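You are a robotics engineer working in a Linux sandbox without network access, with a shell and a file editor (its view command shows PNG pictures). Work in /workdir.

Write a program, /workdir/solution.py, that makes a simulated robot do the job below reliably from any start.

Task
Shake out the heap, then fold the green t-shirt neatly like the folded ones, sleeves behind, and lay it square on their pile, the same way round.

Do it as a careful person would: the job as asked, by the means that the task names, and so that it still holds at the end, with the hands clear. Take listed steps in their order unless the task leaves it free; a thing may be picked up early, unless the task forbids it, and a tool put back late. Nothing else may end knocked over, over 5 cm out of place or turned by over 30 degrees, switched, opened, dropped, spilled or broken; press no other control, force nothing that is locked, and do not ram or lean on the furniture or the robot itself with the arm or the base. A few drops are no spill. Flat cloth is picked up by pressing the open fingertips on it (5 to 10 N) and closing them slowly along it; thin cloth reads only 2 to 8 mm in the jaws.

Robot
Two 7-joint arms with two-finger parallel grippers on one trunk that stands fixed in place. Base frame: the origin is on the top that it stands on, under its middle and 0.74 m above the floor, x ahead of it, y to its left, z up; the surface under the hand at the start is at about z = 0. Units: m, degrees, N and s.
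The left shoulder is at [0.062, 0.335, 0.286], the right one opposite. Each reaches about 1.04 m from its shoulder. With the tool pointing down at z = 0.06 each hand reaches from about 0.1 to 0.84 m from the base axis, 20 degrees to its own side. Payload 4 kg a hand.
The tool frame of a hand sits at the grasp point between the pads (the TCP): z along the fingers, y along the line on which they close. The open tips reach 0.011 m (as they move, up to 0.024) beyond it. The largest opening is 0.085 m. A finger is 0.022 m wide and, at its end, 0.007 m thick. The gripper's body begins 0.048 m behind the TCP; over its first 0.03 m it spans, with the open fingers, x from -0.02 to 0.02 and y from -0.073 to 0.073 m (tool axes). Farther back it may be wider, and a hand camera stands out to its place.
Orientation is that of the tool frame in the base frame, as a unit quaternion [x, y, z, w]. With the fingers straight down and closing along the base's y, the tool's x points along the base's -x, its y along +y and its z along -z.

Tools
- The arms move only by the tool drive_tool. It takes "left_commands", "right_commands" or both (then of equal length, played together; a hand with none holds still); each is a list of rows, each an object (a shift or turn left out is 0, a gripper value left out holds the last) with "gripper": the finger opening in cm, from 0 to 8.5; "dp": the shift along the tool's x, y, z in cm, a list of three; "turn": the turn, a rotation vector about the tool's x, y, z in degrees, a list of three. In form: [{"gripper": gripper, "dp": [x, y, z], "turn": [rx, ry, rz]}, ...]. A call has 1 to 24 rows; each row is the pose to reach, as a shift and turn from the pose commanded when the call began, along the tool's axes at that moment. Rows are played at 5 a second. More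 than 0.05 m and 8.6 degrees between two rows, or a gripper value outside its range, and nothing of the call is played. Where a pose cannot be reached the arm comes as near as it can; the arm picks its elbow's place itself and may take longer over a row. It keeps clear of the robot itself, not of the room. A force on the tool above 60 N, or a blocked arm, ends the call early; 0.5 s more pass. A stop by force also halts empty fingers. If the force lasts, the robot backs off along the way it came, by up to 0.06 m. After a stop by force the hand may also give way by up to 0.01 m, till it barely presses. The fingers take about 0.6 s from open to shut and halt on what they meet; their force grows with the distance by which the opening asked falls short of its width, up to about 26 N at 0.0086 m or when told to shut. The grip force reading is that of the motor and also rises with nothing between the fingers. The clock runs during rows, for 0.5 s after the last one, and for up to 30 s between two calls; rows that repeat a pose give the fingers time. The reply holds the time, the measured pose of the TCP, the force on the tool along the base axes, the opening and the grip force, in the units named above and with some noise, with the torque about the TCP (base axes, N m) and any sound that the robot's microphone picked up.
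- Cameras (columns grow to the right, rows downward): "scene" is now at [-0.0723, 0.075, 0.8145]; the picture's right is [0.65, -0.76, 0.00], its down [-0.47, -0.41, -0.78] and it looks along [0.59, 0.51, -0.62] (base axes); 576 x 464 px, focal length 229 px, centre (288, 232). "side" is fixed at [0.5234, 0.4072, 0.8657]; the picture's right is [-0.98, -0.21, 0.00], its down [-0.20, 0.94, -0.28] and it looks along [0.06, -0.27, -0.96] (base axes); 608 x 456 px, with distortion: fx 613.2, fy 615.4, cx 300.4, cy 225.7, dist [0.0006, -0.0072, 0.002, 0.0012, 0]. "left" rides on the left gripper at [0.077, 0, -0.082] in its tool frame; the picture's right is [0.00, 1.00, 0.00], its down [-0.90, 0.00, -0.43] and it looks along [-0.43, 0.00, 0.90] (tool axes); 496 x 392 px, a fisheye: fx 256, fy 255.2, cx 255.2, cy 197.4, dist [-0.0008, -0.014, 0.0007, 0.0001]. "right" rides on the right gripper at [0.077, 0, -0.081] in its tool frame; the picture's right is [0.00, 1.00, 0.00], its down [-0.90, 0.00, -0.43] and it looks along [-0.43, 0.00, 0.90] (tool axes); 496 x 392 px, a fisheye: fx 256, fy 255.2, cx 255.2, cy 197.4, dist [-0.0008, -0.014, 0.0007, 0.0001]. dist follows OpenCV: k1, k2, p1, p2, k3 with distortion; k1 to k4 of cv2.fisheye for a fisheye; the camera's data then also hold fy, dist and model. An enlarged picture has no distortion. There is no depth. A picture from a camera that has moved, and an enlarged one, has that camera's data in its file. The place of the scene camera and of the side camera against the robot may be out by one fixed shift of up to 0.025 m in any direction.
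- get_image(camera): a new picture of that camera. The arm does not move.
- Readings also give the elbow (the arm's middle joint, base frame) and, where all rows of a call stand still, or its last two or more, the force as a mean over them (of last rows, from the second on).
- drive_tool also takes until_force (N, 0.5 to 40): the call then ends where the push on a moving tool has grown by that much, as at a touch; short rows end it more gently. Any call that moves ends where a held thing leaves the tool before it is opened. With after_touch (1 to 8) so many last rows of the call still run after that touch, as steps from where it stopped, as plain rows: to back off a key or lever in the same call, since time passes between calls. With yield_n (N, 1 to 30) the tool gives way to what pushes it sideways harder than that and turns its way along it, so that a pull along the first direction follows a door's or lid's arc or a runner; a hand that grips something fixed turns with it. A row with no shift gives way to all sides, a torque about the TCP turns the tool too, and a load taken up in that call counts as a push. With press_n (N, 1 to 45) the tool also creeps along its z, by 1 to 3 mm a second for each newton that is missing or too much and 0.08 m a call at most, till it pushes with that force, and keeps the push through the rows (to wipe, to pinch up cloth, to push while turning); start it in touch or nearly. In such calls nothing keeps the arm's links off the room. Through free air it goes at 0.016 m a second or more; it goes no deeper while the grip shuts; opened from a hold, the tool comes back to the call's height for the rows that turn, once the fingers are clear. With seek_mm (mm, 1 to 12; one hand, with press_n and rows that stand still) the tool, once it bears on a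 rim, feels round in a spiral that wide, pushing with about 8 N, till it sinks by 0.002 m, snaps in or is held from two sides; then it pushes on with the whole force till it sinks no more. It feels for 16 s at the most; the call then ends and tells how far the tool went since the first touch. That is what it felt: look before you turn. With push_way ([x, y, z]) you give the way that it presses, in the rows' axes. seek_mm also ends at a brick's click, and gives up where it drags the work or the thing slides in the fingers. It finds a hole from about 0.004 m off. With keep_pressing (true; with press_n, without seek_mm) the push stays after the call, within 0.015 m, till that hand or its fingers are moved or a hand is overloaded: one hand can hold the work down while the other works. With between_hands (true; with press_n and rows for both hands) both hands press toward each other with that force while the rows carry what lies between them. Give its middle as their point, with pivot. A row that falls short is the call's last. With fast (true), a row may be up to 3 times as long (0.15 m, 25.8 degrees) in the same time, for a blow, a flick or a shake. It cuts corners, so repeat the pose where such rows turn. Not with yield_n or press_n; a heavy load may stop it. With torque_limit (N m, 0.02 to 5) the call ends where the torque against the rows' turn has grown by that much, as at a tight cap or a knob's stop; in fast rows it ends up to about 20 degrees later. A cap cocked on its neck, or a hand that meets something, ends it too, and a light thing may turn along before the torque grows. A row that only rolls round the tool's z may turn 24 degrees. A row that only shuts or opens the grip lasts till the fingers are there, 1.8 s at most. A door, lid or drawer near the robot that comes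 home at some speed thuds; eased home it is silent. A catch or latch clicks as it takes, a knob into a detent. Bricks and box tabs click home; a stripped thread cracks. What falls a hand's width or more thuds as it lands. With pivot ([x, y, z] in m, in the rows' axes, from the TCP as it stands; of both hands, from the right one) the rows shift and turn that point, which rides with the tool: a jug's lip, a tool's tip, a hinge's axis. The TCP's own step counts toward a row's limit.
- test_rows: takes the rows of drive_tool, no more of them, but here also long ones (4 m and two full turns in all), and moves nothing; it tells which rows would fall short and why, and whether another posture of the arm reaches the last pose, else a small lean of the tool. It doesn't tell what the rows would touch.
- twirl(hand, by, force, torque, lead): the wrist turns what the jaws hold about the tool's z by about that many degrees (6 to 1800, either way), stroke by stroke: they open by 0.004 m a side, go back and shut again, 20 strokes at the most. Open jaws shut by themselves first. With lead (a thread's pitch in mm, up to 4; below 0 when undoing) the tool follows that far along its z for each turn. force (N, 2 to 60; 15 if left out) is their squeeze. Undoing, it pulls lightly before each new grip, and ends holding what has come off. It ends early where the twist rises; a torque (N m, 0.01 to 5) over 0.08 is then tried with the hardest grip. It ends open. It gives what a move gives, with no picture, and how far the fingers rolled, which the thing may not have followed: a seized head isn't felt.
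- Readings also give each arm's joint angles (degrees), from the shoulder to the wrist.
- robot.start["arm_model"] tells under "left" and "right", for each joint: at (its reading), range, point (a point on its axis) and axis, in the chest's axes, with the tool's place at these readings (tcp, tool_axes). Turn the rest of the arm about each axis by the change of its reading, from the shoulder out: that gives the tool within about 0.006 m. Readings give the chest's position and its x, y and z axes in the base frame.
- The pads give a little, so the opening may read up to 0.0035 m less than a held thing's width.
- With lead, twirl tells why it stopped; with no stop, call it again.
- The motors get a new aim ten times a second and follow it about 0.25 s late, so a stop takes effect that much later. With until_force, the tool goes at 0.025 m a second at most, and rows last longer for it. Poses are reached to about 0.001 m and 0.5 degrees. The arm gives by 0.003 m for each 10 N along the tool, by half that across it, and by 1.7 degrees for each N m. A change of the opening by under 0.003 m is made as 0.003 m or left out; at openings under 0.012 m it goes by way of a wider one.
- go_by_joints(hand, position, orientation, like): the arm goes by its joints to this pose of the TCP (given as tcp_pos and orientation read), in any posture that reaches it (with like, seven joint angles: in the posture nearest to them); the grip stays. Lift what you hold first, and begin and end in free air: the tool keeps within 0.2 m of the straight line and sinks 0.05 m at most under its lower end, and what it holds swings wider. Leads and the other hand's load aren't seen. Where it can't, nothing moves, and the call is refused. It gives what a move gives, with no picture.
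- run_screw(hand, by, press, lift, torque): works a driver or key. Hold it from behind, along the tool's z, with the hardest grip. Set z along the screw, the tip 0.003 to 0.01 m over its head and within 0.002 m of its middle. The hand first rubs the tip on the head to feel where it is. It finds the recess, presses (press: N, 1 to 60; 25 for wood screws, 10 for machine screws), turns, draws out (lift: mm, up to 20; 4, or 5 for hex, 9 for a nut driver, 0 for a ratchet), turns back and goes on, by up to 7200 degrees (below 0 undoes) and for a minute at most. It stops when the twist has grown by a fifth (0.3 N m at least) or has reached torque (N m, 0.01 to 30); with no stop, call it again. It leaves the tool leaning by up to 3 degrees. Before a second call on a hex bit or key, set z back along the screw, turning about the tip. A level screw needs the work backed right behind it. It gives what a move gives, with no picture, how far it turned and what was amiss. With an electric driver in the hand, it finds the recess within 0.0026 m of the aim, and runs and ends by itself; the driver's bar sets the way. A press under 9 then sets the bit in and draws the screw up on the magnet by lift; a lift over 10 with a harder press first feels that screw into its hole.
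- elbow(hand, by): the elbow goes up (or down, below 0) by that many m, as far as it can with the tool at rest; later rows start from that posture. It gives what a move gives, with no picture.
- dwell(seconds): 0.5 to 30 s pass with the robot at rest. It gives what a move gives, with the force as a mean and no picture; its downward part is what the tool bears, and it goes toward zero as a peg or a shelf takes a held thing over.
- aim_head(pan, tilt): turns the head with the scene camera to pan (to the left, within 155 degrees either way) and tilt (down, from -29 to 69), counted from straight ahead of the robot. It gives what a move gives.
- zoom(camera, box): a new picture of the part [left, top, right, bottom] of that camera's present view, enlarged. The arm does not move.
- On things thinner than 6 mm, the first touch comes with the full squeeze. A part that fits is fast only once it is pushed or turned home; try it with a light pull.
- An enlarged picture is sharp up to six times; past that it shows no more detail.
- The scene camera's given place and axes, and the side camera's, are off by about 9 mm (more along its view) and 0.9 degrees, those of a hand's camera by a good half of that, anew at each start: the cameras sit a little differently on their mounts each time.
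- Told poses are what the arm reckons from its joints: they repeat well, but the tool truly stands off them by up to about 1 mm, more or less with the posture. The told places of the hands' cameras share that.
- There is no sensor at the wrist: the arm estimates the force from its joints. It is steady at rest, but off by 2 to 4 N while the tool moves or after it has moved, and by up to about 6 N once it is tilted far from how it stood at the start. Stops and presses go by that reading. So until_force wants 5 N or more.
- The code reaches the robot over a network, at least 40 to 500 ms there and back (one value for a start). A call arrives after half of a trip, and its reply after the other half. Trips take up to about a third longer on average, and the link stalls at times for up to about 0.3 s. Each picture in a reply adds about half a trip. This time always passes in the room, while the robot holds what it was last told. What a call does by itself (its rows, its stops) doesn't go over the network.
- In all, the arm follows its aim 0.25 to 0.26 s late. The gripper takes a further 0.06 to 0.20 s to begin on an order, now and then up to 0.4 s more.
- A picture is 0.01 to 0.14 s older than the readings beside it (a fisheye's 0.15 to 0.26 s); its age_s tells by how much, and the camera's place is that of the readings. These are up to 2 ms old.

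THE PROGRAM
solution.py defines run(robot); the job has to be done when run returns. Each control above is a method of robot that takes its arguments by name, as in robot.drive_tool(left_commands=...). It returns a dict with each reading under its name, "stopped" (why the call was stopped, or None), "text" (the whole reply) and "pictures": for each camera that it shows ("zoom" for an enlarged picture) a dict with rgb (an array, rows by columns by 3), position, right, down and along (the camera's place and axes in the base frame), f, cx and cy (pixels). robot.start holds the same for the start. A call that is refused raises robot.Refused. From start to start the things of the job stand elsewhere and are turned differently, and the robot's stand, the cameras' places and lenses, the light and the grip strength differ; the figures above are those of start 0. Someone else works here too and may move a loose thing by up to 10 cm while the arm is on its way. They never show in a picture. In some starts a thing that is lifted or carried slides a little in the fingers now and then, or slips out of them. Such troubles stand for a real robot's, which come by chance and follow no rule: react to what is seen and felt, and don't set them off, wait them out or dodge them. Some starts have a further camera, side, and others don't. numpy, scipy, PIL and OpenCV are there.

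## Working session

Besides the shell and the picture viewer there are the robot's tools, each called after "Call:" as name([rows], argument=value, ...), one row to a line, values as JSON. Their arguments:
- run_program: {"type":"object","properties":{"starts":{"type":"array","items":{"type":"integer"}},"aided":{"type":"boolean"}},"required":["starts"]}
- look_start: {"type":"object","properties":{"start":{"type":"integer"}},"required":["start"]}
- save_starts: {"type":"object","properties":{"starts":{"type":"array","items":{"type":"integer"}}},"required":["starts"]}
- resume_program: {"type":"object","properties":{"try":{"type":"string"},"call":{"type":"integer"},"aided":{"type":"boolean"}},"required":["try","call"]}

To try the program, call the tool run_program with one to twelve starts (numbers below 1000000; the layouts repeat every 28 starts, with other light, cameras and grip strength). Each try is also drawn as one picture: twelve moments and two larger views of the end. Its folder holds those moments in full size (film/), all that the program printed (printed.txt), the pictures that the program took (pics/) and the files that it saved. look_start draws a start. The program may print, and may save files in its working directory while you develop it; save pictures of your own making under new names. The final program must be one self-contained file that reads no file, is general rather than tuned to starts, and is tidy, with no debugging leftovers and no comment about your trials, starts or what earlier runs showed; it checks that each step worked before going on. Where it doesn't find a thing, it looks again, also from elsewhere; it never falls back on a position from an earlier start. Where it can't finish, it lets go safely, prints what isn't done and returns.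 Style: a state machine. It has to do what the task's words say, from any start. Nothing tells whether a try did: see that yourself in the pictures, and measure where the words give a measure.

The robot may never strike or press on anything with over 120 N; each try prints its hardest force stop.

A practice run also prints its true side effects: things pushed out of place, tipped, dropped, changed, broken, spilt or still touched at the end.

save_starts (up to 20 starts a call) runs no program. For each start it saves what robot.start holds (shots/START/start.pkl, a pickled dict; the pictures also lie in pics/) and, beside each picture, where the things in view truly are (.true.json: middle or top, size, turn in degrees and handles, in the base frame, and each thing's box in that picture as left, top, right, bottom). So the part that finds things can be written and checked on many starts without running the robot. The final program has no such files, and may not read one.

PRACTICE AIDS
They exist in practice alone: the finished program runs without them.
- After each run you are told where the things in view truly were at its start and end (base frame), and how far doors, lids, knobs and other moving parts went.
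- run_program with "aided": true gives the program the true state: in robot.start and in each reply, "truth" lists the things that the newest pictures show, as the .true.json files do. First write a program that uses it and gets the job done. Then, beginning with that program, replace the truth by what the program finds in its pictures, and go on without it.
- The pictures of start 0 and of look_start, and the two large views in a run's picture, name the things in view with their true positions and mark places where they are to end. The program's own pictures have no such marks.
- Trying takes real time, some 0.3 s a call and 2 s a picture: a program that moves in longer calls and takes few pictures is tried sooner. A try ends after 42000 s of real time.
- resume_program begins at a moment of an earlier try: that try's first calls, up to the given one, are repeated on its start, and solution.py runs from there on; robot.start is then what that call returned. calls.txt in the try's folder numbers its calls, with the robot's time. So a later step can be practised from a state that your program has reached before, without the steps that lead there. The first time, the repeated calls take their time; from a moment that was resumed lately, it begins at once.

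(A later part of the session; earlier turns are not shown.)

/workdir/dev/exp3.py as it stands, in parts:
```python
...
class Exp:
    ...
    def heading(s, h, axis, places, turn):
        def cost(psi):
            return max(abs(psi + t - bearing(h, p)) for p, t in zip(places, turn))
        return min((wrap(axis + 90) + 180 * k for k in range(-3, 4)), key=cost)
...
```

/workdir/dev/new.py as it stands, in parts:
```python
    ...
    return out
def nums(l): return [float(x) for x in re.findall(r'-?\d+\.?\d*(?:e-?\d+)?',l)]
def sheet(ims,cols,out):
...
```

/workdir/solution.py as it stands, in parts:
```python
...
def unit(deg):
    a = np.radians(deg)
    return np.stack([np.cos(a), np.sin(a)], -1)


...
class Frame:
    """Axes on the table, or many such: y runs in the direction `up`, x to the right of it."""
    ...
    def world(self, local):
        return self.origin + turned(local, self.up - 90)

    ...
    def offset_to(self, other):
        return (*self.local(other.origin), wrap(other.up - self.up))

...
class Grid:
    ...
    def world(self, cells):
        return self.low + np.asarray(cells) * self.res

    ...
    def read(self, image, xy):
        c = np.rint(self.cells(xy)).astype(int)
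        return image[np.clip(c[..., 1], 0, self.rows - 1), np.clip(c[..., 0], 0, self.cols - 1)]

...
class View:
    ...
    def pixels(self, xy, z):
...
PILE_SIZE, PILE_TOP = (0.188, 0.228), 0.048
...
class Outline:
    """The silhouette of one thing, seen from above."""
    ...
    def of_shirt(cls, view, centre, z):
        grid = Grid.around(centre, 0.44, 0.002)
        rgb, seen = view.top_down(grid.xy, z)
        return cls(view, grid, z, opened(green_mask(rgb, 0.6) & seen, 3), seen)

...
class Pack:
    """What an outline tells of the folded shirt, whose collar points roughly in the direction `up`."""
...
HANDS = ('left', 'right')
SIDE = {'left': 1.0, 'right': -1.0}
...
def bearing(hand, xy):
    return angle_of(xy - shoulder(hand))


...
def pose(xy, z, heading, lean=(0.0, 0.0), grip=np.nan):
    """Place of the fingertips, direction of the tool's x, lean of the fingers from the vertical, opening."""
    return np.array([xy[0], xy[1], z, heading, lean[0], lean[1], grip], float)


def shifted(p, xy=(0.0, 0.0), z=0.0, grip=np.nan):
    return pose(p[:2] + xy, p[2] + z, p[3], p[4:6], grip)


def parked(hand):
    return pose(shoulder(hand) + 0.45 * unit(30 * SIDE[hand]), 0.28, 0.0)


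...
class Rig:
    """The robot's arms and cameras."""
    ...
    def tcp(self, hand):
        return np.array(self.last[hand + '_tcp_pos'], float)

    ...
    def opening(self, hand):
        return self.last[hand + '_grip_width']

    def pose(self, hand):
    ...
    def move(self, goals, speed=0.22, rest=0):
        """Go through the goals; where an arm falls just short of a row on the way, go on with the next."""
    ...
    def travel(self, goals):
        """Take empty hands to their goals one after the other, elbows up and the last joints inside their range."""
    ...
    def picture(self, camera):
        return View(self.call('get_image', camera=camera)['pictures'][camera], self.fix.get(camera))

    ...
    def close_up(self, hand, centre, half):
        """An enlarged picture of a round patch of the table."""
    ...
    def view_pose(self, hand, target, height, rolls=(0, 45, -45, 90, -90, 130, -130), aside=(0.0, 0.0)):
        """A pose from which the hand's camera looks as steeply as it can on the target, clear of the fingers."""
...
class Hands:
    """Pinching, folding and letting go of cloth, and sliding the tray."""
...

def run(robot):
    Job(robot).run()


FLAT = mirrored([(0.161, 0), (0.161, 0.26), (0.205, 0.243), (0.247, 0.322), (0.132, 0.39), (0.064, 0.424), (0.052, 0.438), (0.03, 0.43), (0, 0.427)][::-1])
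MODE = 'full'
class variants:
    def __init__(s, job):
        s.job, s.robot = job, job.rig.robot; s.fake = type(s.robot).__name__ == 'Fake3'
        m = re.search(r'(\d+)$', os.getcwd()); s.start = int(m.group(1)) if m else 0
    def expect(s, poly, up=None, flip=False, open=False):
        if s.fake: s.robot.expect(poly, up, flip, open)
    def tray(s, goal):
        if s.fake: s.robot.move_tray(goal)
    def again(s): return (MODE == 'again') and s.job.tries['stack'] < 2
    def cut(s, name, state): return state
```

View /workdir/view/a.jpg

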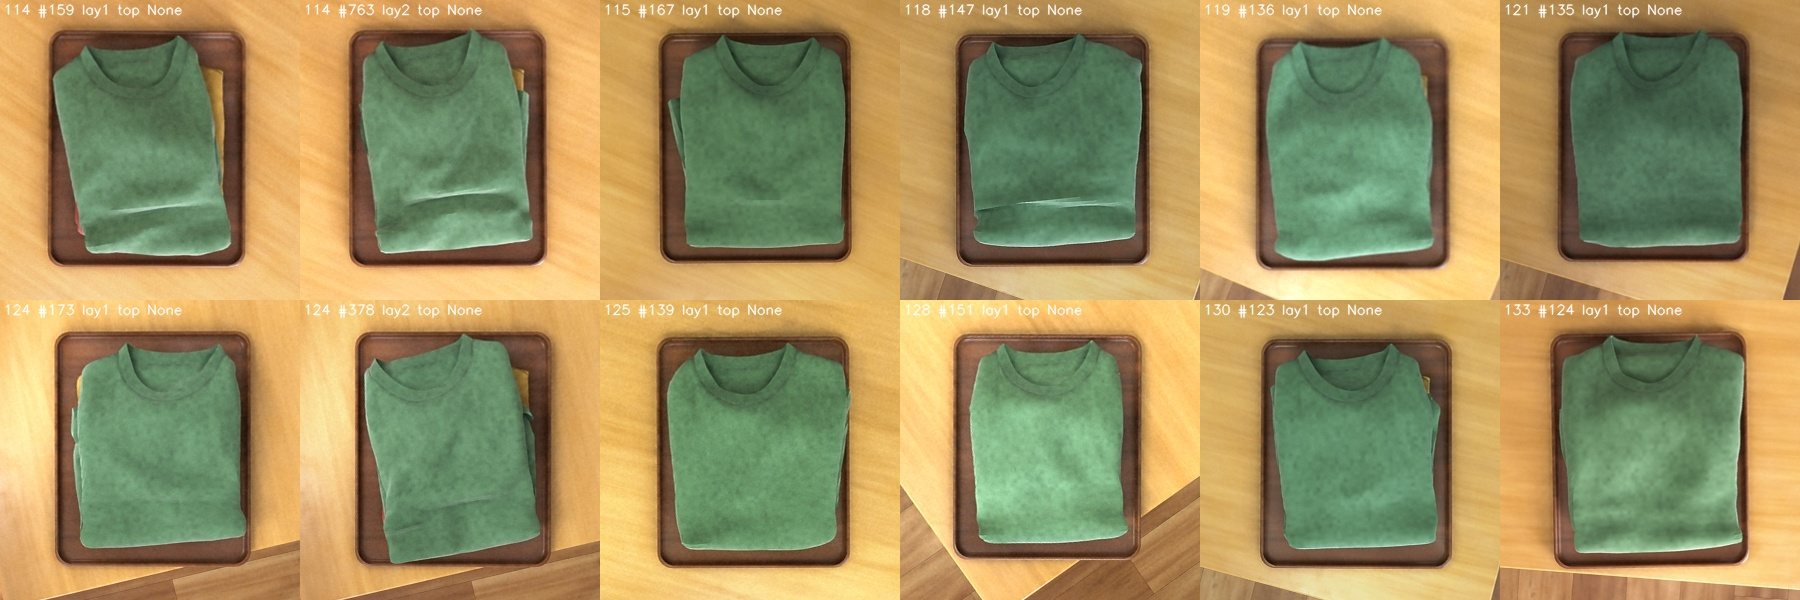

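```bash
cd /workdir; cat src/c_rig.py; tail -32 runs/016_start166/calls.txt | cut -c1-150; grep -n "STATE" runs/016_start166/debug.txt | tail -8; ls dev
```

```text
from b_cloth import *  #CUT
# ---------------------------------------------------------------- The arms

HANDS = ('left', 'right')
SIDE = {'left': 1.0, 'right': -1.0}
OTHER = {'left': 'right', 'right': 'left'}
SHOULDER_HEIGHT, UPPER_ARM, FOREARM, HAND_LENGTH, TCP_TO_TIP = 0.286, 0.421, 0.314, 0.333, 0.024
FINGERS_DOWN = Rot.from_quat([1, 0, 0, 0])
HOVER, WIDE_OPEN, MOST_TWIST = 0.16, 0.085, 160
FELL_SHORT = 'an arm fell short'


def shoulder(hand):
    return np.array([0.06, 0.33 * SIDE[hand]])


def bearing(hand, xy):
    return angle_of(xy - shoulder(hand))


def facing(left, right):
    """The direction in which two hands face together."""
    return wrap(angle_of(left - right) - 90)


def pose(xy, z, heading, lean=(0.0, 0.0), grip=np.nan):
    """Place of the fingertips, direction of the tool's x, lean of the fingers from the vertical, opening."""
    return np.array([xy[0], xy[1], z, heading, lean[0], lean[1], grip], float)


def shifted(p, xy=(0.0, 0.0), z=0.0, grip=np.nan):
    return pose(p[:2] + xy, p[2] + z, p[3], p[4:6], grip)


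def parked(hand):
    return pose(shoulder(hand) + 0.45 * unit(30 * SIDE[hand]), 0.28, 0.0)


def orientation(p):
    return Rot.from_rotvec([p[5], -p[4], 0], degrees=True) * Rot.from_euler('z', p[3], degrees=True) * FINGERS_DOWN


def tcp_of(p):
    return p[:3] - orientation(p).apply([0, 0, TCP_TO_TIP])


def wrist_over(xy, lean):
    return xy - HAND_LENGTH * np.radians(lean) * np.sinc(norm(lean) / 180)[..., None]


def reach_margin(hand, xy, z, lean):
    """How much room the arm has, elbow up, with its fingertips at this place and lean."""
    wrist = wrist_over(xy, lean)
    arm, line = wrist - shoulder(hand), xy - shoulder(hand)
    r, h = norm(arm) + 1e-9, z + HAND_LENGTH * np.cos(np.radians(norm(lean))) - SHOULDER_HEIGHT
    d, rise = np.hypot(r, h), np.degrees(np.arctan2(h, r))

    def corner(near, far):
        return np.degrees(np.arccos(np.clip((near ** 2 + d * d - far ** 2) / (2 * near * d), -1, 1)))

    shoulder_bend = 90 - rise - corner(UPPER_ARM, FOREARM)
    wrist_bend = 90 + rise - corner(FOREARM, UPPER_ARM) - (lean * arm).sum(-1) / r
    body = [np.minimum(norm(p) - 0.125, norm(p - shoulder(OTHER[hand])) - 0.18) for p in np.broadcast_arrays(wrist, xy)]
    ahead = (arm * line).sum(-1) / (norm(line) + 1e-9)
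    return np.minimum.reduce([0.727 - d, d - 0.245, ahead - 0.17, (114 - wrist_bend) * 0.004, (shoulder_bend + 5) * 0.002, *body])


def least_lean(hand, xy, z, lean=(0.0, 0.0), most=56):
    """The lean with no more added along the arm than its reach asks for, and the room that is left then."""
    extra = np.array(sorted(np.arange(-16, most + 1, 2.0), key=abs))
    away = unit(bearing(hand, xy))
    rooms = reach_margin(hand, xy, z, np.multiply.outer(extra, away) + lean)
    best = (np.minimum(rooms, 0.012).T - 0.0001 * np.arange(len(extra))).T.argmax(0)
    return extra[best][..., None] * away + lean, rooms.max(0)


def within_reach(hand, xy, z, heading, lean=(0.0, 0.0), grip=np.nan):
    return pose(xy, z, heading, least_lean(hand, np.asarray(xy), z, lean)[0], grip)


def arms_apart(left, right):
    """The room between the two arms, seen from above; below zero where they would meet or cross."""
    gaps, crosses = [], []
    for hand, own, other in (('left', left, right), ('right', right, left)):
        arm, to = own - shoulder(hand), other - shoulder(hand)
        share = np.clip((arm * to).sum(-1) / (norm(arm) ** 2 + 1e-9), 0, 1)
        gaps.append(norm(to - share[..., None] * arm))
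        crosses.append(SIDE[hand] * (arm[..., 0] * to[..., 1] - arm[..., 1] * to[..., 0]) > 0)
    return np.where(crosses[0] & crosses[1], -1, 1) * np.minimum(*gaps) - 0.1


def hands_apart(left, right, left_lean, right_lean):
    """The room between two hands at their tips, at their wrists and at the height of their cameras."""
    a, b = wrist_over(left, left_lean), wrist_over(right, right_lean)
    cameras = norm(0.68 * (left - right) + 0.32 * (a - b)) - 0.145
    return np.minimum(arms_apart(left, right), np.minimum(arms_apart(a, b) - 0.04, cameras))


class Rig:
    """The robot's arms and cameras."""

    def __init__(self, robot):
        self.robot, self.last = robot, robot.start
        self.heading = {h: 0.0 for h in HANDS}
        self.fix = {}
        self.n = 0  #DBG

    def call(self, name, **args):
        t = time.time()  #DBG
        try:
            reply = getattr(self.robot, name)(**args)
        except self.robot.Refused as refusal:
            log('  refused', name, args if name != 'drive_tool' else '', refusal)  #DBG
            raise Failed(f'{name} was refused: {refusal}') from None
        if 'left_tcp_pos' in reply:
            self.last = reply
        self.n += 1  #DBG
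        with open('log.jsonl', 'a') as f: f.write(json.dumps({'n': self.n, 'name': name, 'kw': args, 'real': time.time() - t, 'rep': {k: v for k, v in reply.items() if k != 'pictures'}}, default=str) + '\n')  #DBG
        log('  #%d %s real %.0f clock %s %s' % (self.n, name, time.time() - t, reply.get('clock'), reply.get('stopped') or ''), {k: v for k, v in args.items() if 'commands' not in k and name == 'drive_tool'} or '')  #DBG
        [log('       ', h[0], len(args.get(h + '_commands', [])), reply[h + '_tcp_pos'], 'F', reply[h + '_force'], 'w', reply[h + '_grip_width'], reply[h + '_finger_force'], [int(a) for a in reply[h + '_joint angles']]) for h in HANDS if h + '_commands' in args or args.get('hand') == h]  #DBG
        return reply

    def tcp(self, hand):
        return np.array(self.last[hand + '_tcp_pos'], float)

    def turn_of(self, hand):
        return Rot.from_quat(self.last[hand + '_orientation'])

    def opening(self, hand):
        return self.last[hand + '_grip_width']

    def pose(self, hand):
        turn = self.turn_of(hand)
        z = turn.apply([0, 0, 1])
        lean = math.degrees(math.acos(np.clip(-z[2], -1, 1))) * unit(angle_of(z))
        x = (Rot.from_rotvec([-lean[1], lean[0], 0], degrees=True) * turn).apply([1, 0, 0])
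        self.heading[hand] += wrap(angle_of(x) - self.heading[hand])
        tip = self.tcp(hand) + TCP_TO_TIP * z
        return pose(tip, tip[2], self.heading[hand], lean)

    def off(self, hand, p):
        """How far a hand is from a pose, ten degrees counting as about 0.02 m."""
        return norm(tcp_of(p) - self.tcp(hand)) + 0.1 * (orientation(p).inv() * self.turn_of(hand)).magnitude()

    def play(self, rows, **options):
        """Play equally long lists of poses, one for each row; returns why it stopped, if it did."""
        count = len(next(iter(rows.values())))
        size = math.ceil(count / math.ceil(count / 24))
        for first in range(0, count, size):
            part, commands = {h: poses[first:first + size] for h, poses in rows.items()}, {}
            for hand, poses in part.items():
                back, origin = self.turn_of(hand).inv(), self.tcp(hand)
                commands[hand + '_commands'] = [
                    {'dp': (back.apply(tcp_of(p) - origin) * 100).tolist(),
                     'turn': (back * orientation(p)).as_rotvec(degrees=True).tolist(),
                     **({} if np.isnan(p[6]) else {'gripper': float(p[6] * 100)})} for p in poses]
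            stopped = self.call('drive_tool', **commands, **options)['stopped']
            for hand, poses in part.items():
                self.heading[hand] = min(poses, key=lambda p: self.off(hand, p))[3]
                if self.off(hand, poses[-1]) > 0.025 and 'press_n' not in options:
                    stopped = stopped or FELL_SHORT
            if stopped:
                return stopped
        return None

    def rows(self, goals, speed, rest=0):
        """Rows that take the hands through their goals together, at this speed in m/s."""
        goals = {h: np.atleast_2d(g) for h, g in goals.items()}
        now, rows = {h: self.pose(h) for h in goals}, {h: [] for h in goals}
        step, turn = speed / 5, 22.0 if speed > 0.23 else 7.6
        for k in range(max(len(g) for g in goals.values())):
            aim = {h: g[min(k, len(g) - 1)] for h, g in goals.items()}
            count = max(max(norm(aim[h][:3] - now[h][:3]) / step, norm(aim[h][3:6] - now[h][3:6]) / turn, 0.5) for h in goals)
            for share, h in itertools.product(np.linspace(0, 1, math.ceil(count) + 1)[1:], goals):
                rows[h].append(np.append(now[h][:6] + share * (aim[h][:6] - now[h][:6]), aim[h][6]))
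            now = aim
        return {h: r + r[-1:] * rest for h, r in rows.items()}

    def move(self, goals, speed=0.22, rest=0):
        """Go through the goals; where an arm falls just short of a row on the way, go on with the next."""
        rows = self.rows(goals, speed, rest)
        for _ in range(7):
            stopped = self.play(rows, fast=speed > 0.23)
            if not stopped:
                return
            offs = np.max([[self.off(h, p) for p in poses] for h, poses in rows.items()], 0)
            if stopped != FELL_SHORT or offs.min() > 0.03 or offs.argmin() == len(offs) - 1:
                break
            log('SHORT', offs.min(), offs.argmin(), len(offs))  #DBG
            rows = self.rows({h: poses[offs.argmin() + 1:] for h, poses in rows.items()}, speed)
        raise Failed(stopped)

    def feel(self, goals, force):
        """Go slowly to the goals, or till a hand meets this force."""
        self.play(self.rows(goals, 0.05), until_force=force)

    def travel(self, goals):
        """Take empty hands to their goals one after the other, elbows up and the last joints inside their range."""
        low = {h: p for h, p in ((h, self.pose(h)) for h in HANDS) if p[2] < HOVER - 0.01}
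        if low:
            self.move({h: [within_reach(h, p[:2], z, p[3], p[4:6], grip) for z, grip in ((HOVER - 0.01, np.nan), (HOVER, WIDE_OPEN))]
                       for h, p in low.items()}, 0.4)
        for hand, goal in goals.items():
            if self.off(hand, goal) > 0.005:
                side, az = SIDE[hand], float(bearing(hand, wrist_over(goal[:2], goal[4:6])))
                try:
                    self.call('go_by_joints', hand=hand, position=tcp_of(goal).tolist(),
                              orientation=orientation(goal).as_quat().tolist(),
                              like=[-az * side, 25, 0, 85, 0, 70, float(wrap(az - goal[3]) * side)])
                except Failed:
                    self.move({hand: goal})
                self.heading[hand] = goal[3]
                if self.off(hand, goal) > 0.025:
                    raise Failed(f'the {hand} arm did not arrive')

    def picture(self, camera):
        return View(self.call('get_image', camera=camera)['pictures'][camera], self.fix.get(camera))

    def mount(self, hand):
        """The place and axes of a hand's camera in the tool's frame."""
        start = self.robot.start
        view, tool = View(start['pictures'][hand]), Rot.from_quat(start[hand + '_orientation']).as_matrix()
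        return tool.T @ (view.at - start[hand + '_tcp_pos']), tool.T @ view.axes

    def close_up(self, hand, centre, half):
        """An enlarged picture of a round patch of the table."""
        (offset, axes), tool = self.mount(hand), self.turn_of(hand).as_matrix()
        view = View({**self.robot.start['pictures'][hand], 'position': self.tcp(hand) + tool @ offset,
                     **dict(zip(('right', 'down', 'along'), (tool @ axes).T))})
        uv = view.pixels(centre + half * unit(np.arange(0, 360, 30)), 0.02)
        box = np.clip([uv.min(0), uv.max(0)], 0, view.rgb.shape[1::-1]).ravel().round().astype(int).tolist()
        return View(self.call('zoom', camera=hand, box=box)['pictures']['zoom'], self.fix.get(hand))

    def view_pose(self, hand, target, height, rolls=(0, 45, -45, 90, -90, 130, -130), aside=(0.0, 0.0)):
        """A pose from which the hand's camera looks as steeply as it can on the target, clear of the fingers."""
        az, options = bearing(hand, target), []
        eye_in_tool = self.mount(hand)[0] - [0, 0, TCP_TO_TIP]
        for slant, roll in itertools.product(np.arange(-30, 46, 3), rolls):
            eye = target + aside - height * math.tan(math.radians(slant)) * unit(az)
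            ray = math.degrees(math.atan2(norm(target - eye), height)) * unit(angle_of(target - eye))
            p = pose((0, 0), 0, az + roll, ray + 7 * unit(az + roll))
            p[:3] = np.append(eye, height) - orientation(p).apply(eye_in_tool)
            room = min(reach_margin(hand, p[:2], p[2], p[4:6]), 0.015)
            options.append((abs(slant) + 0.06 * abs(roll) - 3000 * room, p))
        return min(options, key=lambda o: o[0])[1]
173 562.3 s drive_tool
174 564.0 s drive_tool
175 567.7 s go_by_joints
176 567.9 s zoom
177 575.6 s go_by_joints
178 575.9 s zoom
179 580.7 s go_by_joints
180 585.2 s go_by_joints
181 586.5 s drive_tool
182 586.8 s get_image
183 587.1 s get_image
184 589.9 s drive_tool
185 593.1 s drive_tool
186 597.0 s drive_tool
187 597.4 s get_image
188 601.8 s drive_tool
189 604.8 s drive_tool
190 606.4 s drive_tool
191 612.5 s go_by_joints
192 620.9 s go_by_joints
193 621.2 s zoom
194 626.8 s go_by_joints
195 628.7 s drive_tool
196 632.0 s drive_tool
197 633.7 s drive_tool
198 642.1 s drive_tool
199 650.7 s drive_tool
200 653.5 s drive_tool
201 655.2 s drive_tool
202 659.3 s go_by_joints
203 659.5 s zoom
204 668.6 s go_by_joints
490:STATE inspect_pack 507.6
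507:STATE fetch_tray 529.2
523:STATE inspect_pack 562.3
537:STATE stack 575.6
568:STATE inspect_stack 604.8
582:STATE put_away 620.9
583:STATE return_tray 620.9
599:STATE put_away 653.5
__pycache__
big.py
build.py
chk3.py
chk4.py
cloth.py
data.py
dry.py
dry3.py
dryall.sh
ed.py
ends.py
exp3.py
exp4.py
fake.py
folds.py
geo.py
hem2.py
hem3.py
jh.py
job.py
kin.py
layouts.pkl
lib0.py
m.py
mark2.py
mark3.py
mark4.py
mont.py
mot.py
mot_old.py
necks.py
necks2.py
new.py
o1.py
o2.py
o3.py
o4.py
o5.py
o6.py
packs2.py
pairs.py
pin.py
plan.py
pstat.py
res.py
seq.py
short.py
show.py
skew.py
sleeves.py
sol_exp3.py
summ.py
t1.py
t2.py
t3.py
tab.py
tab2.py
tab3.py
vis.py
why.py
zs.py
```

```bash
cd /workdir; cat src/d_plan.py; cat dev/build.py
```

```text
from c_rig import *  #CUT
# ---------------------------------------------------------------- Where to work

SPOTS = Grid((0.08, -0.6), (0.8, 0.66), 0.015).xy.reshape(-1, 2)
FEET = (((0.0, 0.0), 0.07), (shoulder('left'), 0.06), (shoulder('right'), 0.06))
EDGE_LEANS = np.array([0, 6, -6, 12, -12, 18, -18, 24, -24])
LEAN_APART, RIM_LEAN, PACK_HALF, LOW, DRAG = 12.0, 12.0, 0.071, 0.02, 0.04
BITE_SHIFTS = sorted(itertools.product(np.arange(18) * 0.005, np.arange(-4, 5) * 0.01), key=norm)


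def patch(*rows):
    """Points across a shape that is given as (y, half width) rows."""
    return np.array([(x, y) for y, half in rows for x in np.linspace(-half, half, 7)])


HUNG_BY_TIPS = patch((0, 0.2), (0.07, 0.18), (0.14, 0.17), (0.21, 0.17), (0.29, 0.17))
TRAY_RIM = trace(rectangle(TRAY_SIZE))
PACK_ROOM = trace(rectangle((0.24, 0.3)) + (0, 0.105), 0.06)
LYING_OPEN = patch((-0.02, 0.17), (0.07, 0.17), (0.15, 0.165), (0.23, 0.205), (0.305, 0.255), (0.37, 0.14), (0.42, 0.06))


class Bite:
    """A pinch across an edge, or many such: one finger lands `deep` inside it, the other beside it."""

    def __init__(self, edge, inward, deep, thick=0.0, floor=0.0):
        self.inward, self.thick, self.floor, self.opening = inward, thick, floor, deep + 0.011
        self.grip = edge + deep * unit(inward)
        self.at = self.grip - self.opening / 2 * unit(inward)

    def options(self, hand):
        """The leans that a hand may take along the edge, and the arm's room with each."""
        extra = EDGE_LEANS.reshape((-1,) + (1,) * (self.at.ndim - 1))
        leans = extra[..., None] * unit(self.inward + 90) + math.degrees(self.thick / self.opening) * unit(self.inward)
        return leans, np.minimum(reach_margin(hand, self.at, self.floor, leans), 0.04 - 0.0012 * np.abs(extra))

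    def room(self, hand):
        return self.options(hand)[1].max(0)


def pair_rooms(left, right):
    """The rooms of the left arm, of the right arm and between them, for each lean of the one and each of the other."""
    (a, left_room), (b, right_room) = left.options('left'), right.options('right')
    between = np.minimum(hands_apart(left.at, right.at, a[:, None], b[None]), 0.04)
    return np.array(np.broadcast_arrays(left_room[:, None], right_room[None], between))


def pair_room(left, right):
    return pair_rooms(left, right).min(0).max((0, 1))


def pinch_leans(bites):
    """The leans that give the hands most room at their bites, and the least room that is left."""
    rooms = pair_rooms(*map(bites.get, HANDS)) if len(bites) > 1 else np.array([b.options(h)[1] for h, b in bites.items()])
    best = np.unravel_index((rooms.min(0) + 0.1 * rooms.sum(0)).argmax(), rooms.shape[1:])
    return {h: bites[h].options(h)[0][k] for h, k in zip(sorted(bites), best)}, rooms.min(0)[best]


def leans_apart(places):
    """Two hands that work close together lean away from each other."""
    if len(places) == 1:
        return {h: np.zeros(2) for h in places}
    gap = places['right'] - places['left']
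    return {h: SIDE[h] * LEAN_APART * np.clip((0.32 - norm(gap)) / 0.07, 0, 1) * unit(angle_of(gap)) for h in HANDS}


@functools.lru_cache(maxsize=None)
def reach_map(hand, z):
    """The room of a hand that carries cloth at this height; the higher it is, the more it may lean."""
    return least_lean(hand, ROOM.xy, z, most=1 + 2 * round(9 + 35 * z))[1]


def both_reach(z, left, right):
    rooms = [ROOM.read(reach_map(h, z), xy) for h, xy in zip(HANDS, (left, right))]
    return np.minimum.reduce([*rooms, arms_apart(left, right)])


def edge_rooms(foot, half, thick=0.0, floor=0.0):
    """The room of two hands at the edge along the frame's x axis: with the left one on its left, and on its right."""
    bites = [Bite(foot.world((s * half, 0)), foot.up, 0.03, thick, floor) for s in (-1, 1)]
    return np.array([pair_room(*bites), pair_room(*bites[::-1])])


def fold_room(hem):
    """The room of the hands in all the folds of a shirt that lies open."""
    rooms = [edge_rooms(hem.moved(0, y), PACK_HALF, 0.003)[0] for y in (0, 0.18)]
    rooms.append(both_reach(LOW, *pack_places(hem.moved(0, 0.38))))
    for s in (-1, 1):
        bites = [Bite(hem.world((s * x, y)), hem.up + 90 * s, 0.03) for x, y in ((0.16, 0.015), (0.24, 0.325))]
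        ends = hem.world((s * 0.03, 0.015)), hem.world((-s * 0.06, 0.32))
        rooms.append(np.maximum(*[np.minimum(pair_room(*bites[::way]), both_reach(LOW, *ends[::way])) for way in (1, -1)]))
    return np.minimum.reduce(rooms)


def pack_places(fold):
    """Where the two hands hold a pack by its folded edge, if they face the frame's way."""
    return [fold.world((-SIDE[h] * PACK_HALF, 0.01)) for h in HANDS]


def stacking_room(pile):
    """For two hands that lay a pack on the pile: their room, their lean at the end and their twists on the way."""
    aim, rooms, twists = wrap(pile.up + 180), [], []
    for y, z in ((0.22, 0.24), (0.07, 0.12), (-0.08, 0.012)):
        tips = pack_places(pile.moved(0, y, 180))
        leans, room = zip(*[least_lean(h, xy, PILE_TOP + z, LEAN_APART * unit(aim - 90 * SIDE[h])) for h, xy in zip(HANDS, tips)])
        rooms += [*room, hands_apart(*tips, *leans)]
        twists.append([aim - bearing(h, xy) for h, xy in zip(HANDS, tips)])
    return np.minimum.reduce(rooms), np.maximum(*map(norm, leans)), np.array(twists)


def twist_room(twists, places):
    """The room in the last joints for these twists after a pinch at these places, one camera at least turned outward."""
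    first = [[facing(*places) - bearing(h, xy)] for h, xy in zip(HANDS, places)]
    low, high = np.minimum(twists.min(0), first), np.maximum(twists.max(0), first)
    most = [np.maximum(high + quarters, -low - quarters).max(0) for quarters in ([[90], [-90]], 90, -90)]
    return (MOST_TWIST - np.minimum.reduce(most)) * 0.002


def trailed(frame, shift):
    """Where a frame ends if its origin is drawn along a straight line and its body trails behind."""
    back = angle_of(-shift)
    slant = np.tan(np.radians(wrap(frame.up - back)) / 2) * np.exp(-norm(shift) / 0.17)
    return Frame(frame.origin + shift, back + 2 * np.degrees(np.arctan(slant)))


def rim_grip(tray):
    """Where the fingertips go on the tray's rim, in the middle of the side by the collars, and their lean."""
    return tray.world((0, TRAY_SIZE[1] / 2 - 0.002)), RIM_LEAN * unit(tray.up + 180)


def rating(hands, cloth):
    """Room for the hands and for the cloth as one figure, in which any lack counts heavily."""
    lack = np.minimum(2 * hands, 0) + np.minimum(cloth, 0)
    return np.minimum(2 * hands, 0.04) + np.minimum(cloth, 0.03) + 3 * lack + 0.05 * (hands + cloth)


def best_spot(lay_room, next_room):
    """The best rating for a lay toward the robot and the step after it, and the frame at which that lay ends."""
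    found = []
    for up in range(-110, 111, 5):
        hands, cloth = lay_room(Frame(SPOTS, up))
        few = np.argsort(-rating(hands, cloth))[:200]
        value = rating(np.minimum(hands[few], next_room(Frame(SPOTS[few], up))), cloth[few]) - 0.00005 * abs(up)
        found.append((value.max(), Frame(SPOTS[few[value.argmax()]], up)))
    return max(found, key=lambda f: f[0])


class Bench:
    """The table with the robot's feet and the tray on it."""

    def __init__(self, table, tray):
        self.tray = tray
        self.on_table = ROOM.depth(ROOM.fill(table))
        self.off_feet = np.minimum.reduce([norm(ROOM.xy - foot) - radius for foot, radius in FEET])
        self.off_tray = -ROOM.depth(ROOM.fill(tray.world(rectangle(TRAY_SIZE))))
        self.free = np.minimum.reduce([self.on_table, self.off_feet, self.off_tray])

    def room(self, xy):
        return ROOM.read(self.free, xy)

    def finger_room(self, xy, held=False):
        """The room to pinch an edge at these places, or to hold it there."""
        room = np.minimum(self.off_feet - 0.02, self.off_tray - 0.035)
        return ROOM.read(room if held else np.minimum(room, self.on_table - 0.015), xy).min()

    def on_pile(self, xy):
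        return (np.abs(self.tray.local(xy)) < np.array(PILE_SIZE) / 2 + 0.005).all()

    def bite(self, outline, edge, inward, deep, thick=0.0):
        """A bite at this edge, moved onto the cloth where the fingers would take the tray's rim or miss the table."""
        for shift in BITE_SHIFTS:
            place = edge + turned(shift, inward)
            bite = Bite(place, inward, deep, thick, PILE_TOP * self.on_pile(place + deep * unit(inward)))
            jaws = bite.at + np.linspace(-0.5, 0.5, 9)[:, None] * bite.opening * unit(inward)
            off_rim = norm(self.tray.local(jaws)[:, None] - TRAY_RIM).min()
            clear = bite.floor or (off_rim > 0.025 and ROOM.read(self.on_table, jaws).min() > 0.012)
            if clear and (not any(shift) or outline.depth(bite.grip[None]) > 0.011):
                break
        any(shift) and log('BITE shifted', *shift)  #DBG
        return bite

    def lay_room(self, end, span, hang, shape, slack=0.0):
        """The room of the hands and of the cloth in a lay that ends at y = 0; `slack` adds to that of its body."""
        x, at = span / 2, end.world
        way = [(0, LOW), *[(DRAG + z, max(z, LOW)) for z in np.linspace(0, hang + 0.03, 6)]]
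        hands = [both_reach(z, at((-x, y)), at((x, y))) for y, z in way]
        clear = [ROOM.read(self.off_tray, at((s * x, y))) - 0.07 for s in (-1, 1) for y in (-0.03, 0.03, 0.09)]
        cloth = [self.room(at(p)) + slack for p in shape] + [self.room(at((s * x, -0.02))) - 0.02 for s in (-1, 1)]
        return np.minimum.reduce(hands + clear), np.minimum.reduce(cloth)

    def drag_target(self, bites):
        """Which hand drags which of two bites where, so that both hands reach them after; and where the other ends."""
        found = []
        for (bite, rest), hand in itertools.product((bites, bites[::-1]), HANDS):
            gap = norm(SPOTS - rest.at)
            trailing = SPOTS + (rest.at - SPOTS) * np.minimum(1, 0.34 / (gap + 1e-6))[:, None]
            after = [np.minimum.reduce([reach_margin('left', a, 0.0, np.zeros(2)), reach_margin('right', b, 0.0, np.zeros(2)), arms_apart(a, b)])
                     for a, b in ((SPOTS, trailing), (trailing, SPOTS))]
            hands = np.minimum(np.maximum(*after) - 0.03, ROOM.read(reach_map(hand, LOW), SPOTS))
            cloth = np.minimum.reduce([self.room(SPOTS) - 0.05, self.room((SPOTS + trailing) / 2) - 0.06, self.room(trailing)])
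            value = rating(np.minimum(hands, bite.room(hand)), cloth)
            value -= 0.08 * norm(SPOTS - bite.at) + 0.5 * np.maximum(0.27 - gap, 0)
            found.append((value.max(), hand, bite, SPOTS[value.argmax()], trailing[value.argmax()]))
        log('DRAG', max(f[0] for f in found))  #DBG
        return max(found, key=lambda f: f[0])[1:]

    def tray_moves(self, hand):
        """The places to which this hand can slide the tray, and the points that its rim passes on the way to each."""
        spots = np.vstack([self.tray.origin, SPOTS[norm(SPOTS - self.tray.origin) < 0.42]])
        turns = np.array(sorted(range(-120, 121, 10), key=abs))
        goals = Frame(np.repeat(spots, len(turns), 0), self.tray.up + np.tile(turns, len(spots)))
        rim, passed = np.vstack([trace(rectangle(TRAY_SIZE), 0.05), (0, TRAY_SIZE[1] / 2 + 0.015)]), []
        for share in np.linspace(1, 0.2, 5):
            tray = self.tray.toward(goals, share)
            (xy, lean), points = rim_grip(tray), np.stack([tray.world(p) for p in rim], 1)
            free = np.minimum.reduce([ROOM.read(self.on_table, tray.origin) - 0.115, reach_margin(hand, xy, 0.0, lean) - 0.005,
                                      ROOM.read(self.off_feet, points).min(1) - 0.015]) > 0
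            free[0] = True
            goals, passed = goals.picked(free), [p[free] for p in (*passed, points)]
        return goals, np.hstack(passed)

    def pack_moves(self, fold):
        """The places to which both hands can draw a pack by its folded edge."""
        for far, turn in itertools.product(np.arange(0.06, 0.31, 0.04), range(-45, 46, 15)):
            way = [trailed(fold, share * far * unit(fold.up + 180 + turn)) for share in (0.3, 0.6, 1.0)]
            room = min(*[edge_rooms(f, PACK_HALF, 0.005)[0] for f in way], both_reach(LOW, *pack_places(way[-1].moved(0, -0.03))))
            if room > 0.012 and all(self.room(f.world(PACK_ROOM)).min() > 0 for f in way):
                yield way[-1]

    def tray_costs(self, goals, lean):
        moved = np.arange(len(lean)) > 0
        return 0.002 * lean + 0.02 * moved + 0.03 * norm(goals.origin - self.tray.origin) + 0.0001 * np.abs(goals.up - self.tray.up)

    def stacking_plan(self, hand, fold):
        """Where to draw the pack and where to slide the tray (None: leave it), so that both hands can stack them."""
        goals, passed = self.tray_moves(hand)
        (room, lean, twists), found = stacking_room(goals), []
        for pack in (fold, *self.pack_moves(fold)):
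            value = 10 * np.minimum(np.minimum(room, twist_room(twists, pack_places(pack))), 0.015) - self.tray_costs(goals, lean)
            value[1:][ROOM.read(ROOM.fill(pack.world(PACK_ROOM)), passed[1:]).any(1)] = -np.inf
            value -= 0.025 * (pack is not fold) + 0.03 * norm(pack.origin - fold.origin)
            best = value.argmax()
            found.append((value[best], None if pack is fold else pack, goals.picked(best) if best else None))
            found[-1] += (room[best], twist_room(twists, pack_places(pack))[best], lean[best])  #DBG
        best = max(found, key=lambda f: f[0]); log('PLAN stack', best[0], 'pack', best[1] and np.array(fold.offset_to(best[1])), 'tray', best[2] and np.array([*best[2].origin, wrap(best[2].up), best[2].up - self.tray.up]), 'room', *best[3:])  #DBG
        return max(found, key=lambda f: f[0])[1:3]

    def restacking_plan(self, hand):
        """Where to slide the tray (None: leave it), so that both hands can take the pack from the pile and lay it again."""
        goals = self.tray_moves(hand)[0]
        room, lean, _ = stacking_room(goals)
        room = np.minimum(room, edge_rooms(goals.moved(0, -PILE_SIZE[1] / 2), PACK_HALF, 0.005, PILE_TOP)[1])
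        best = (10 * np.minimum(room, 0.015) - self.tray_costs(goals, lean)).argmax()
        log('PLAN restack', goals.picked(best).origin, wrap(goals.up[best]), room[best], room[0])  #DBG
        return goals.picked(best) if best else None
"""python3 dev/build.py [clean] [NAME=value ...]: joins src/ into solution.py"""
import sys, glob, re
clean = 'clean' in sys.argv; out = []
for f in sorted(glob.glob('/workdir/src/?_*.py')):
    if clean and 'dbg' in f: continue
    L = [l for l in open(f).read().split('\n') if not l.endswith('#CUT') and not (clean and l.endswith('#DBG'))]
    out.append('\n'.join(L).strip('\n'))
text = '\n\n\n'.join(out) + '\n'
for a in sys.argv[1:]:
    if '=' in a: k, v = a.split('='); text, n = re.subn(rf'(?m)^{k} = .*$', f'{k} = {v!r}', text); assert n == 1
open(sys.argv[-1] if sys.argv[-1].endswith('.py') and len(sys.argv) > 1 else '/workdir/solution.py', 'w').write(text); compile(text, 'solution', 'exec'); print(text.count('\n'), 'lines')
```

```bash
cd /workdir; cp solution.py /tmp/solution_016_debug.py; sed -n 537,582p runs/016_start166/debug.txt | cut -c1-190; for s in 145 151 154 159; do echo $s; awk '/STATE stack/{p=1} /STATE inspect_stack/{p=0} p' runs/016_start$s/debug.txt | grep -E '^  #|GLANCE' | tail -6 | cut -c1-100; done; ls runs/016_start166/pics | head; ls runs/016_start1{45,51,54,59}/pics | grep side
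```

```text
STATE stack 575.6
headings ((34.78007373336732, True, -43.42791491558256), (83.44948851585646, False, -43.42791491558256))
pinch {'left': array([  0.144,  -0.073,   0.01 , -43.428,   4.19 ,   4.427,   0.047]), 'right': array([  0.248,  -0.172,   0.014, -43.428, -13.24 ,  20.925,   0.047])} 0.011
  #179 go_by_joints real 11 clock 580.7  
        l 0 [0.142, -0.0744, 0.1937] F [-1.1, 1.5, 3.8] w 0.085 0.1 [77, 23, -6, 99, 8, 61, -44]
  #180 go_by_joints real 10 clock 585.2  
        r 0 [0.2531, -0.1809, 0.1915] F [-1.9, 0.2, -2.3] w 0.085 0.0 [-20, 9, -31, 129, -22, 54, -39]
  #181 drive_tool real 3 clock 586.5  {'fast': False}
        l 3 [0.1431, -0.0748, 0.0833] F [-0.3, 1.3, 3.7] w 0.047 0.1 [79, 34, -3, 106, 9, 43, -46]
        r 3 [0.2525, -0.1816, 0.0859] F [0.2, -1.4, 0.2] w 0.047 0.0 [-14, 28, -29, 138, -21, 27, -36]
  #182 get_image real 2 clock None  
still 0.0 1.0
  #183 get_image real 3 clock None  
still 0.0 1.0
  #184 drive_tool real 18 clock 589.9  {'until_force': 12}
        l 6 [0.1416, -0.075, 0.0346] F [-1.9, 0.2, 4.4] w 0.047 0.1 [80, 39, -2, 108, 11, 35, -48]
        r 6 [0.2533, -0.1807, 0.0356] F [-1.6, 0.8, 0.9] w 0.047 0.1 [-12, 39, -28, 140, -21, 14, -33]
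  #185 drive_tool real 89 clock 593.1  {'press_n': 10.0}
        l 7 [0.1434, -0.0746, 0.0324] F [1.8, 4.0, 10.0] w 0.006 33.2 [80, 39, -2, 109, 11, 35, -48]
        r 7 [0.2526, -0.1762, 0.0288] F [1.2, 2.9, 12.1] w 0.008 23.2 [-12, 40, -29, 140, -21, 12, -33]
  #186 drive_tool real 100 clock 597.0  {'fast': False}
        l 16 [0.2843, 0.1099, 0.2861] F [0.6, -2.3, 1.0] w 0.006 33.0 [56, 1, 8, 108, 3, 68, -23]
        r 16 [0.4213, 0.045, 0.2839] F [-2.3, 1.1, 0.4] w 0.007 19.2 [33, 34, -11, 64, -4, 86, -68]
  #187 get_image real 8 clock None  
GLANCE call 187 0.962 [-0.001 -0.006] -0.4
  #188 drive_tool real 139 clock 601.8  {'fast': False}
        l 12 [0.3845, 0.3264, 0.0841] F [-0.9, -3.8, 4.8] w 0.006 32.8 [-9, 21, -5, 137, -22, 12, 52]
        r 12 [0.5237, 0.2541, 0.0859] F [-3.5, -0.6, 3.3] w 0.007 20.2 [44, 68, -9, 33, -3, 70, -71]
  #189 drive_tool real 113 clock 604.8  {'fast': False}
        l 7 [0.3984, 0.3563, 0.1229] F [-2.1, 0.7, 0.9] w 0.028 0.1 [-12, 16, -1, 131, -17, 23, 52]
        r 7 [0.5375, 0.2815, 0.1226] F [-0.8, 0.2, -0.1] w 0.03 0.0 [44, 66, -9, 31, -4, 67, -71]
STATE inspect_stack 604.8
  #190 drive_tool real 4 clock 606.4  {'fast': True}
        l 2 [0.3986, 0.3563, 0.1831] F [-1.7, -1.0, 1.5] w 0.085 0.0 [-10, 7, 1, 125, -12, 37, 46]
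        r 2 [0.5368, 0.2813, 0.1831] F [-1.5, 0.3, -1.2] w 0.085 0.0 [44, 62, -9, 30, -4, 71, -72]
  #191 go_by_joints real 17 clock 612.5  
        r 0 [0.4493, -0.5554, 0.3039] F [0.2, 0.2, -0.7] w 0.085 0.0 [-30, 19, 0, 82, 0, 77, 30]
  #192 go_by_joints real 22 clock 620.9  
        l 0 [0.4045, 0.1573, 0.3879] F [-0.2, 1.9, 2.0] w 0.085 0.2 [39, 10, 9, 80, 5, 90, -103]
  #193 zoom real 2 clock None  
TRAY call 193 0.964 [0.423 0.22 ] 242.0
PILE 0.0 None
LOOK inspect_stack call 193
PACK [0.475 0.323] 244.345 size 0.191 0.221 stray 0.013 neck -0.015
RESULT 166 lay 1 err [-0.005 -0.004 -0.005] size 0.191 0.221 stray 0.013 neck 0.015 mark 0.881 beyond [0.006 0.008] shapely True call 193
STATE put_away 620.9
145
  #187 drive_tool real 163 clock 563.4  {'press_n': 7.4}
  #188 drive_tool real 111 clock 567.0  {'fast': False}
  #189 get_image real 3 clock None  
GLANCE call 189 0.792 [-0.001 -0.006] 0.0
  #190 drive_tool real 149 clock 572.8  {'fast': False}
  #191 drive_tool real 76 clock 575.6  {'fast': False}
151
  #198 drive_tool real 86 clock 645.5  {'press_n': 8.2}
  #199 drive_tool real 187 clock 651.3  {'fast': False}
  #200 get_image real 9 clock None  
GLANCE call 200 1.012 [ 0.002 -0.004] 0.4
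  #201 drive_tool real 137 clock 656.1  {'fast': False}
  #202 drive_tool real 88 clock 660.1  {'fast': False}
154
  #148 drive_tool real 115 clock 482.4  {'press_n': 9.7}
  #149 drive_tool real 170 clock 486.4  {'fast': False}
  #150 get_image real 12 clock None  
GLANCE call 150 1.0 [-0.002  0.   ] -0.4
  #151 drive_tool real 198 clock 491.3  {'fast': False}
  #152 drive_tool real 125 clock 494.5  {'fast': False}
159
  #148 drive_tool real 99 clock 448.5  {'press_n': 7.3}
  #149 drive_tool real 167 clock 452.5  {'fast': False}
  #150 get_image real 6 clock None  
GLANCE call 150 0.766 [-0.002 -0.007] -0.4
  #151 drive_tool real 244 clock 458.5  {'fast': False}
  #152 drive_tool real 140 clock 461.7  {'fast': False}
000_left.json
000_left.png
000_right.json
000_right.png
000_scene.json
000_scene.png
000_side.json
000_side.png
001_scene.json
001_scene.png
000_side.json
000_side.png
000_side.json
000_side.png
000_side.json
000_side.png
000_side.json
000_side.png
```

```bash
cd /workdir; cat > dev/xp.py <<'EOF'
"""python3 dev/xp.py RUNDIR body.py : solution.py = src + an experiment that starts in the stack step"""
import sys, re, subprocess
subprocess.run(['python3', 'dev/build.py', '/tmp/x.py'], stdout=subprocess.DEVNULL)
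txt = open(f'runs/{sys.argv[1]}/debug.txt').read()
part = txt[txt.index('STATE stack'):]
t = [float(x) for x in re.findall(r'-?\d+\.?\d*', re.search(r'^TRAY.*', part, re.M).group(0))]
code = open('/tmp/x.py').read() + f'''

def run(robot):
    rig = Rig(robot); hands = Hands(rig); tray = Frame(np.array({t[2:4]}), {t[4]}); eye = 'left'
    for h in HANDS:
        rig.heading[h] = float(bearing(h, rig.tcp(h)[:2]) - SIDE[h] * rig.last[h + '_joint angles'][6])
    def top(tag):
        rig.travel({{'right': parked('right'), eye: rig.view_pose(eye, tray.origin, 0.48)}})
        v = rig.close_up(eye, tray.origin, 0.25); keep(v, tag)
    def keep(v, tag):
        u = (np.arange(480) - 240) * 0.3 / 480; X, Y = np.meshgrid(u, -u)
        uv = v.pixels(tray.world(np.dstack([X, Y])), 0.06).astype(np.float32)
        cv2.imwrite(f'top_{{tag}}.png', cv2.remap(v.rgb, uv[..., 0], uv[..., 1], cv2.INTER_CUBIC)[:, :, ::-1])
        p = Pack(Outline.of_shirt(v, tray.origin, PILE_TOP + 0.012), tray.up)
        print(tag, np.round(tray.offset_to(p.middle), 3), np.round([p.width, p.length, p.stray], 3))
    def profile(side):
        a = tray.up - 90 * side
        rig.travel({{eye: pose(tray.world((side * 0.17, -0.06)), 0.17, a, 35 * unit(a + 180))}})
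        rig.move({{eye: pose(tray.world((side * 0.17, -0.06)), 0.045, a, 35 * unit(a + 180))}})
        rig.picture(eye)
''' + ''.join('    ' + l for l in open(sys.argv[2]))
for a in sys.argv[3:]:
    k, v = a.split('='); code = code.replace('$' + k, v)
open('solution.py', 'w').write(code); compile(code, 's', 'exec')
EOF
cat > /tmp/e1.py <<'EOF'
hands.taken = {h: rig.pose(h) for h in HANDS}
for h in HANDS: rig.picture(h)
way = tray.up + 180
rig.move({h: [shifted(rig.pose(h), grip=rig.opening(h) + 0.022), shifted(rig.pose(h))] for h in HANDS}, 0.1)
for h in HANDS: rig.picture(h)
rig.move({h: shifted(rig.pose(h), 0.025 * unit(way)) for h in HANDS}, 0.1)
for h in HANDS: rig.picture(h)
rig.move({h: shifted(rig.pose(h), 0.008 * unit(way), 0.04) for h in HANDS}, 0.1)
for h in HANDS: rig.picture(h)
top('a')
try:
    profile(1)
except Failed as e: print(e)
EOF
python3 dev/xp.py 016_start166 /tmp/e1.py; tail -32 solution.py | head -8
```

```text
def run(robot):
    rig = Rig(robot); hands = Hands(rig); tray = Frame(np.array([0.423, 0.22]), 242.0); eye = 'left'
    for h in HANDS:
        rig.heading[h] = float(bearing(h, rig.tcp(h)[:2]) - SIDE[h] * rig.last[h + '_joint angles'][6])
    def top(tag):
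        rig.travel({'right': parked('right'), eye: rig.view_pose(eye, tray.origin, 0.48)})
        v = rig.close_up(eye, tray.origin, 0.25); keep(v, tag)
```

Call:
resume_program(try="016_start166", call=188, aided=true)

```text
start 166: the program crashed; ended at 610 s after 11 calls; force stops 0; side effects: tee tray was pushed out of place; picture: runs/017_start166/film.png
truly, at the start (base frame, m): green t-shirt middle [0.577, 0.339, 0.032], its own corners (two of the hem, then the upper outer ends) [[0.639, 0.388, 0.001], [0.585, 0.34, 0.001], [0.48, 0.391, 0.001], [0.666, 0.307, 0.001]], the middle of its top edge [0.495, 0.309, 0.005], 21% lying open; folded yellow t-shirt middle [0.285, 0.557, 0.037], turned -128.0 degrees; folded red t-shirt middle [0.29, 0.563, 0.016], turned -130.0 degrees; laundry tray middle [0.284, 0.561, 0.007], turned -129.0 degrees
truly, at the end (base frame, m): green t-shirt middle [0.433, 0.231, 0.06], its own corners (two of the hem, then the upper outer ends) [[0.433, 0.112, 0.056], [0.319, 0.172, 0.055], [0.443, 0.205, 0.058], [0.456, 0.182, 0.069]], the middle of its top edge [0.399, 0.13, 0.055], 27% lying open; folded yellow t-shirt middle [0.421, 0.223, 0.037], turned 153.0 degrees; folded red t-shirt middle [0.427, 0.22, 0.016], turned 150.0 degrees; laundry tray middle [0.425, 0.224, 0.007], turned 152.0 degrees
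Traceback (most recent call last):
  File "solution.py", line 1746, in run
    top('a')
    ~~~^^^^^
  File "solution.py", line 1724, in top
    rig.travel({'right': parked('right'), eye: rig.view_pose(eye, tray.origin, 0.48)})
                                               ~~~~~~~~~~~~~^^^^^^^^^^^^^^^^^^^^^^^^
  File "solution.py", line 735, in view_pose
    eye_in_tool = self.mount(hand)[0] - [0, 0, TCP_TO_TIP]
                  ~~~~~~~~~~^^^^^^
  File "solution.py", line 720, in mount
    view, tool = View(start['pictures'][hand]), Rot.from_quat(start[hand + '_orientation']).as_matrix()
                      ~~~~~~~~~~~~~~~~~^^^^^^
KeyError: 'left'
```

```bash
cd /workdir; ls runs | tail -3; ls runs/017_start166 runs/017_start166/pics; python3 - <<'EOF'
import cv2, glob, numpy as np
fs=sorted(glob.glob('/workdir/runs/017_start166/pics/*.png')); fs=[f for f in fs if 'left' in f or 'right' in f][-8:]
ims=[cv2.imread(f) for f in fs]
cv2.imwrite('/workdir/view/a.jpg',np.vstack([np.hstack(ims[0::2]),np.hstack(ims[1::2])]))
EOF
```

```text
016_start165
016_start166
017_start166
runs/017_start166:
calls.txt
debug.txt
film
film.png
log.jsonl
pics
printed.txt
solution.py

runs/017_start166/pics:
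230_left.json
230_left.png
231_right.json
231_right.png
233_left.json
233_left.png
234_right.json
234_right.png
236_left.json
236_left.png
237_right.json
237_right.png
239_left.json
239_left.png
240_right.json
240_right.png
```

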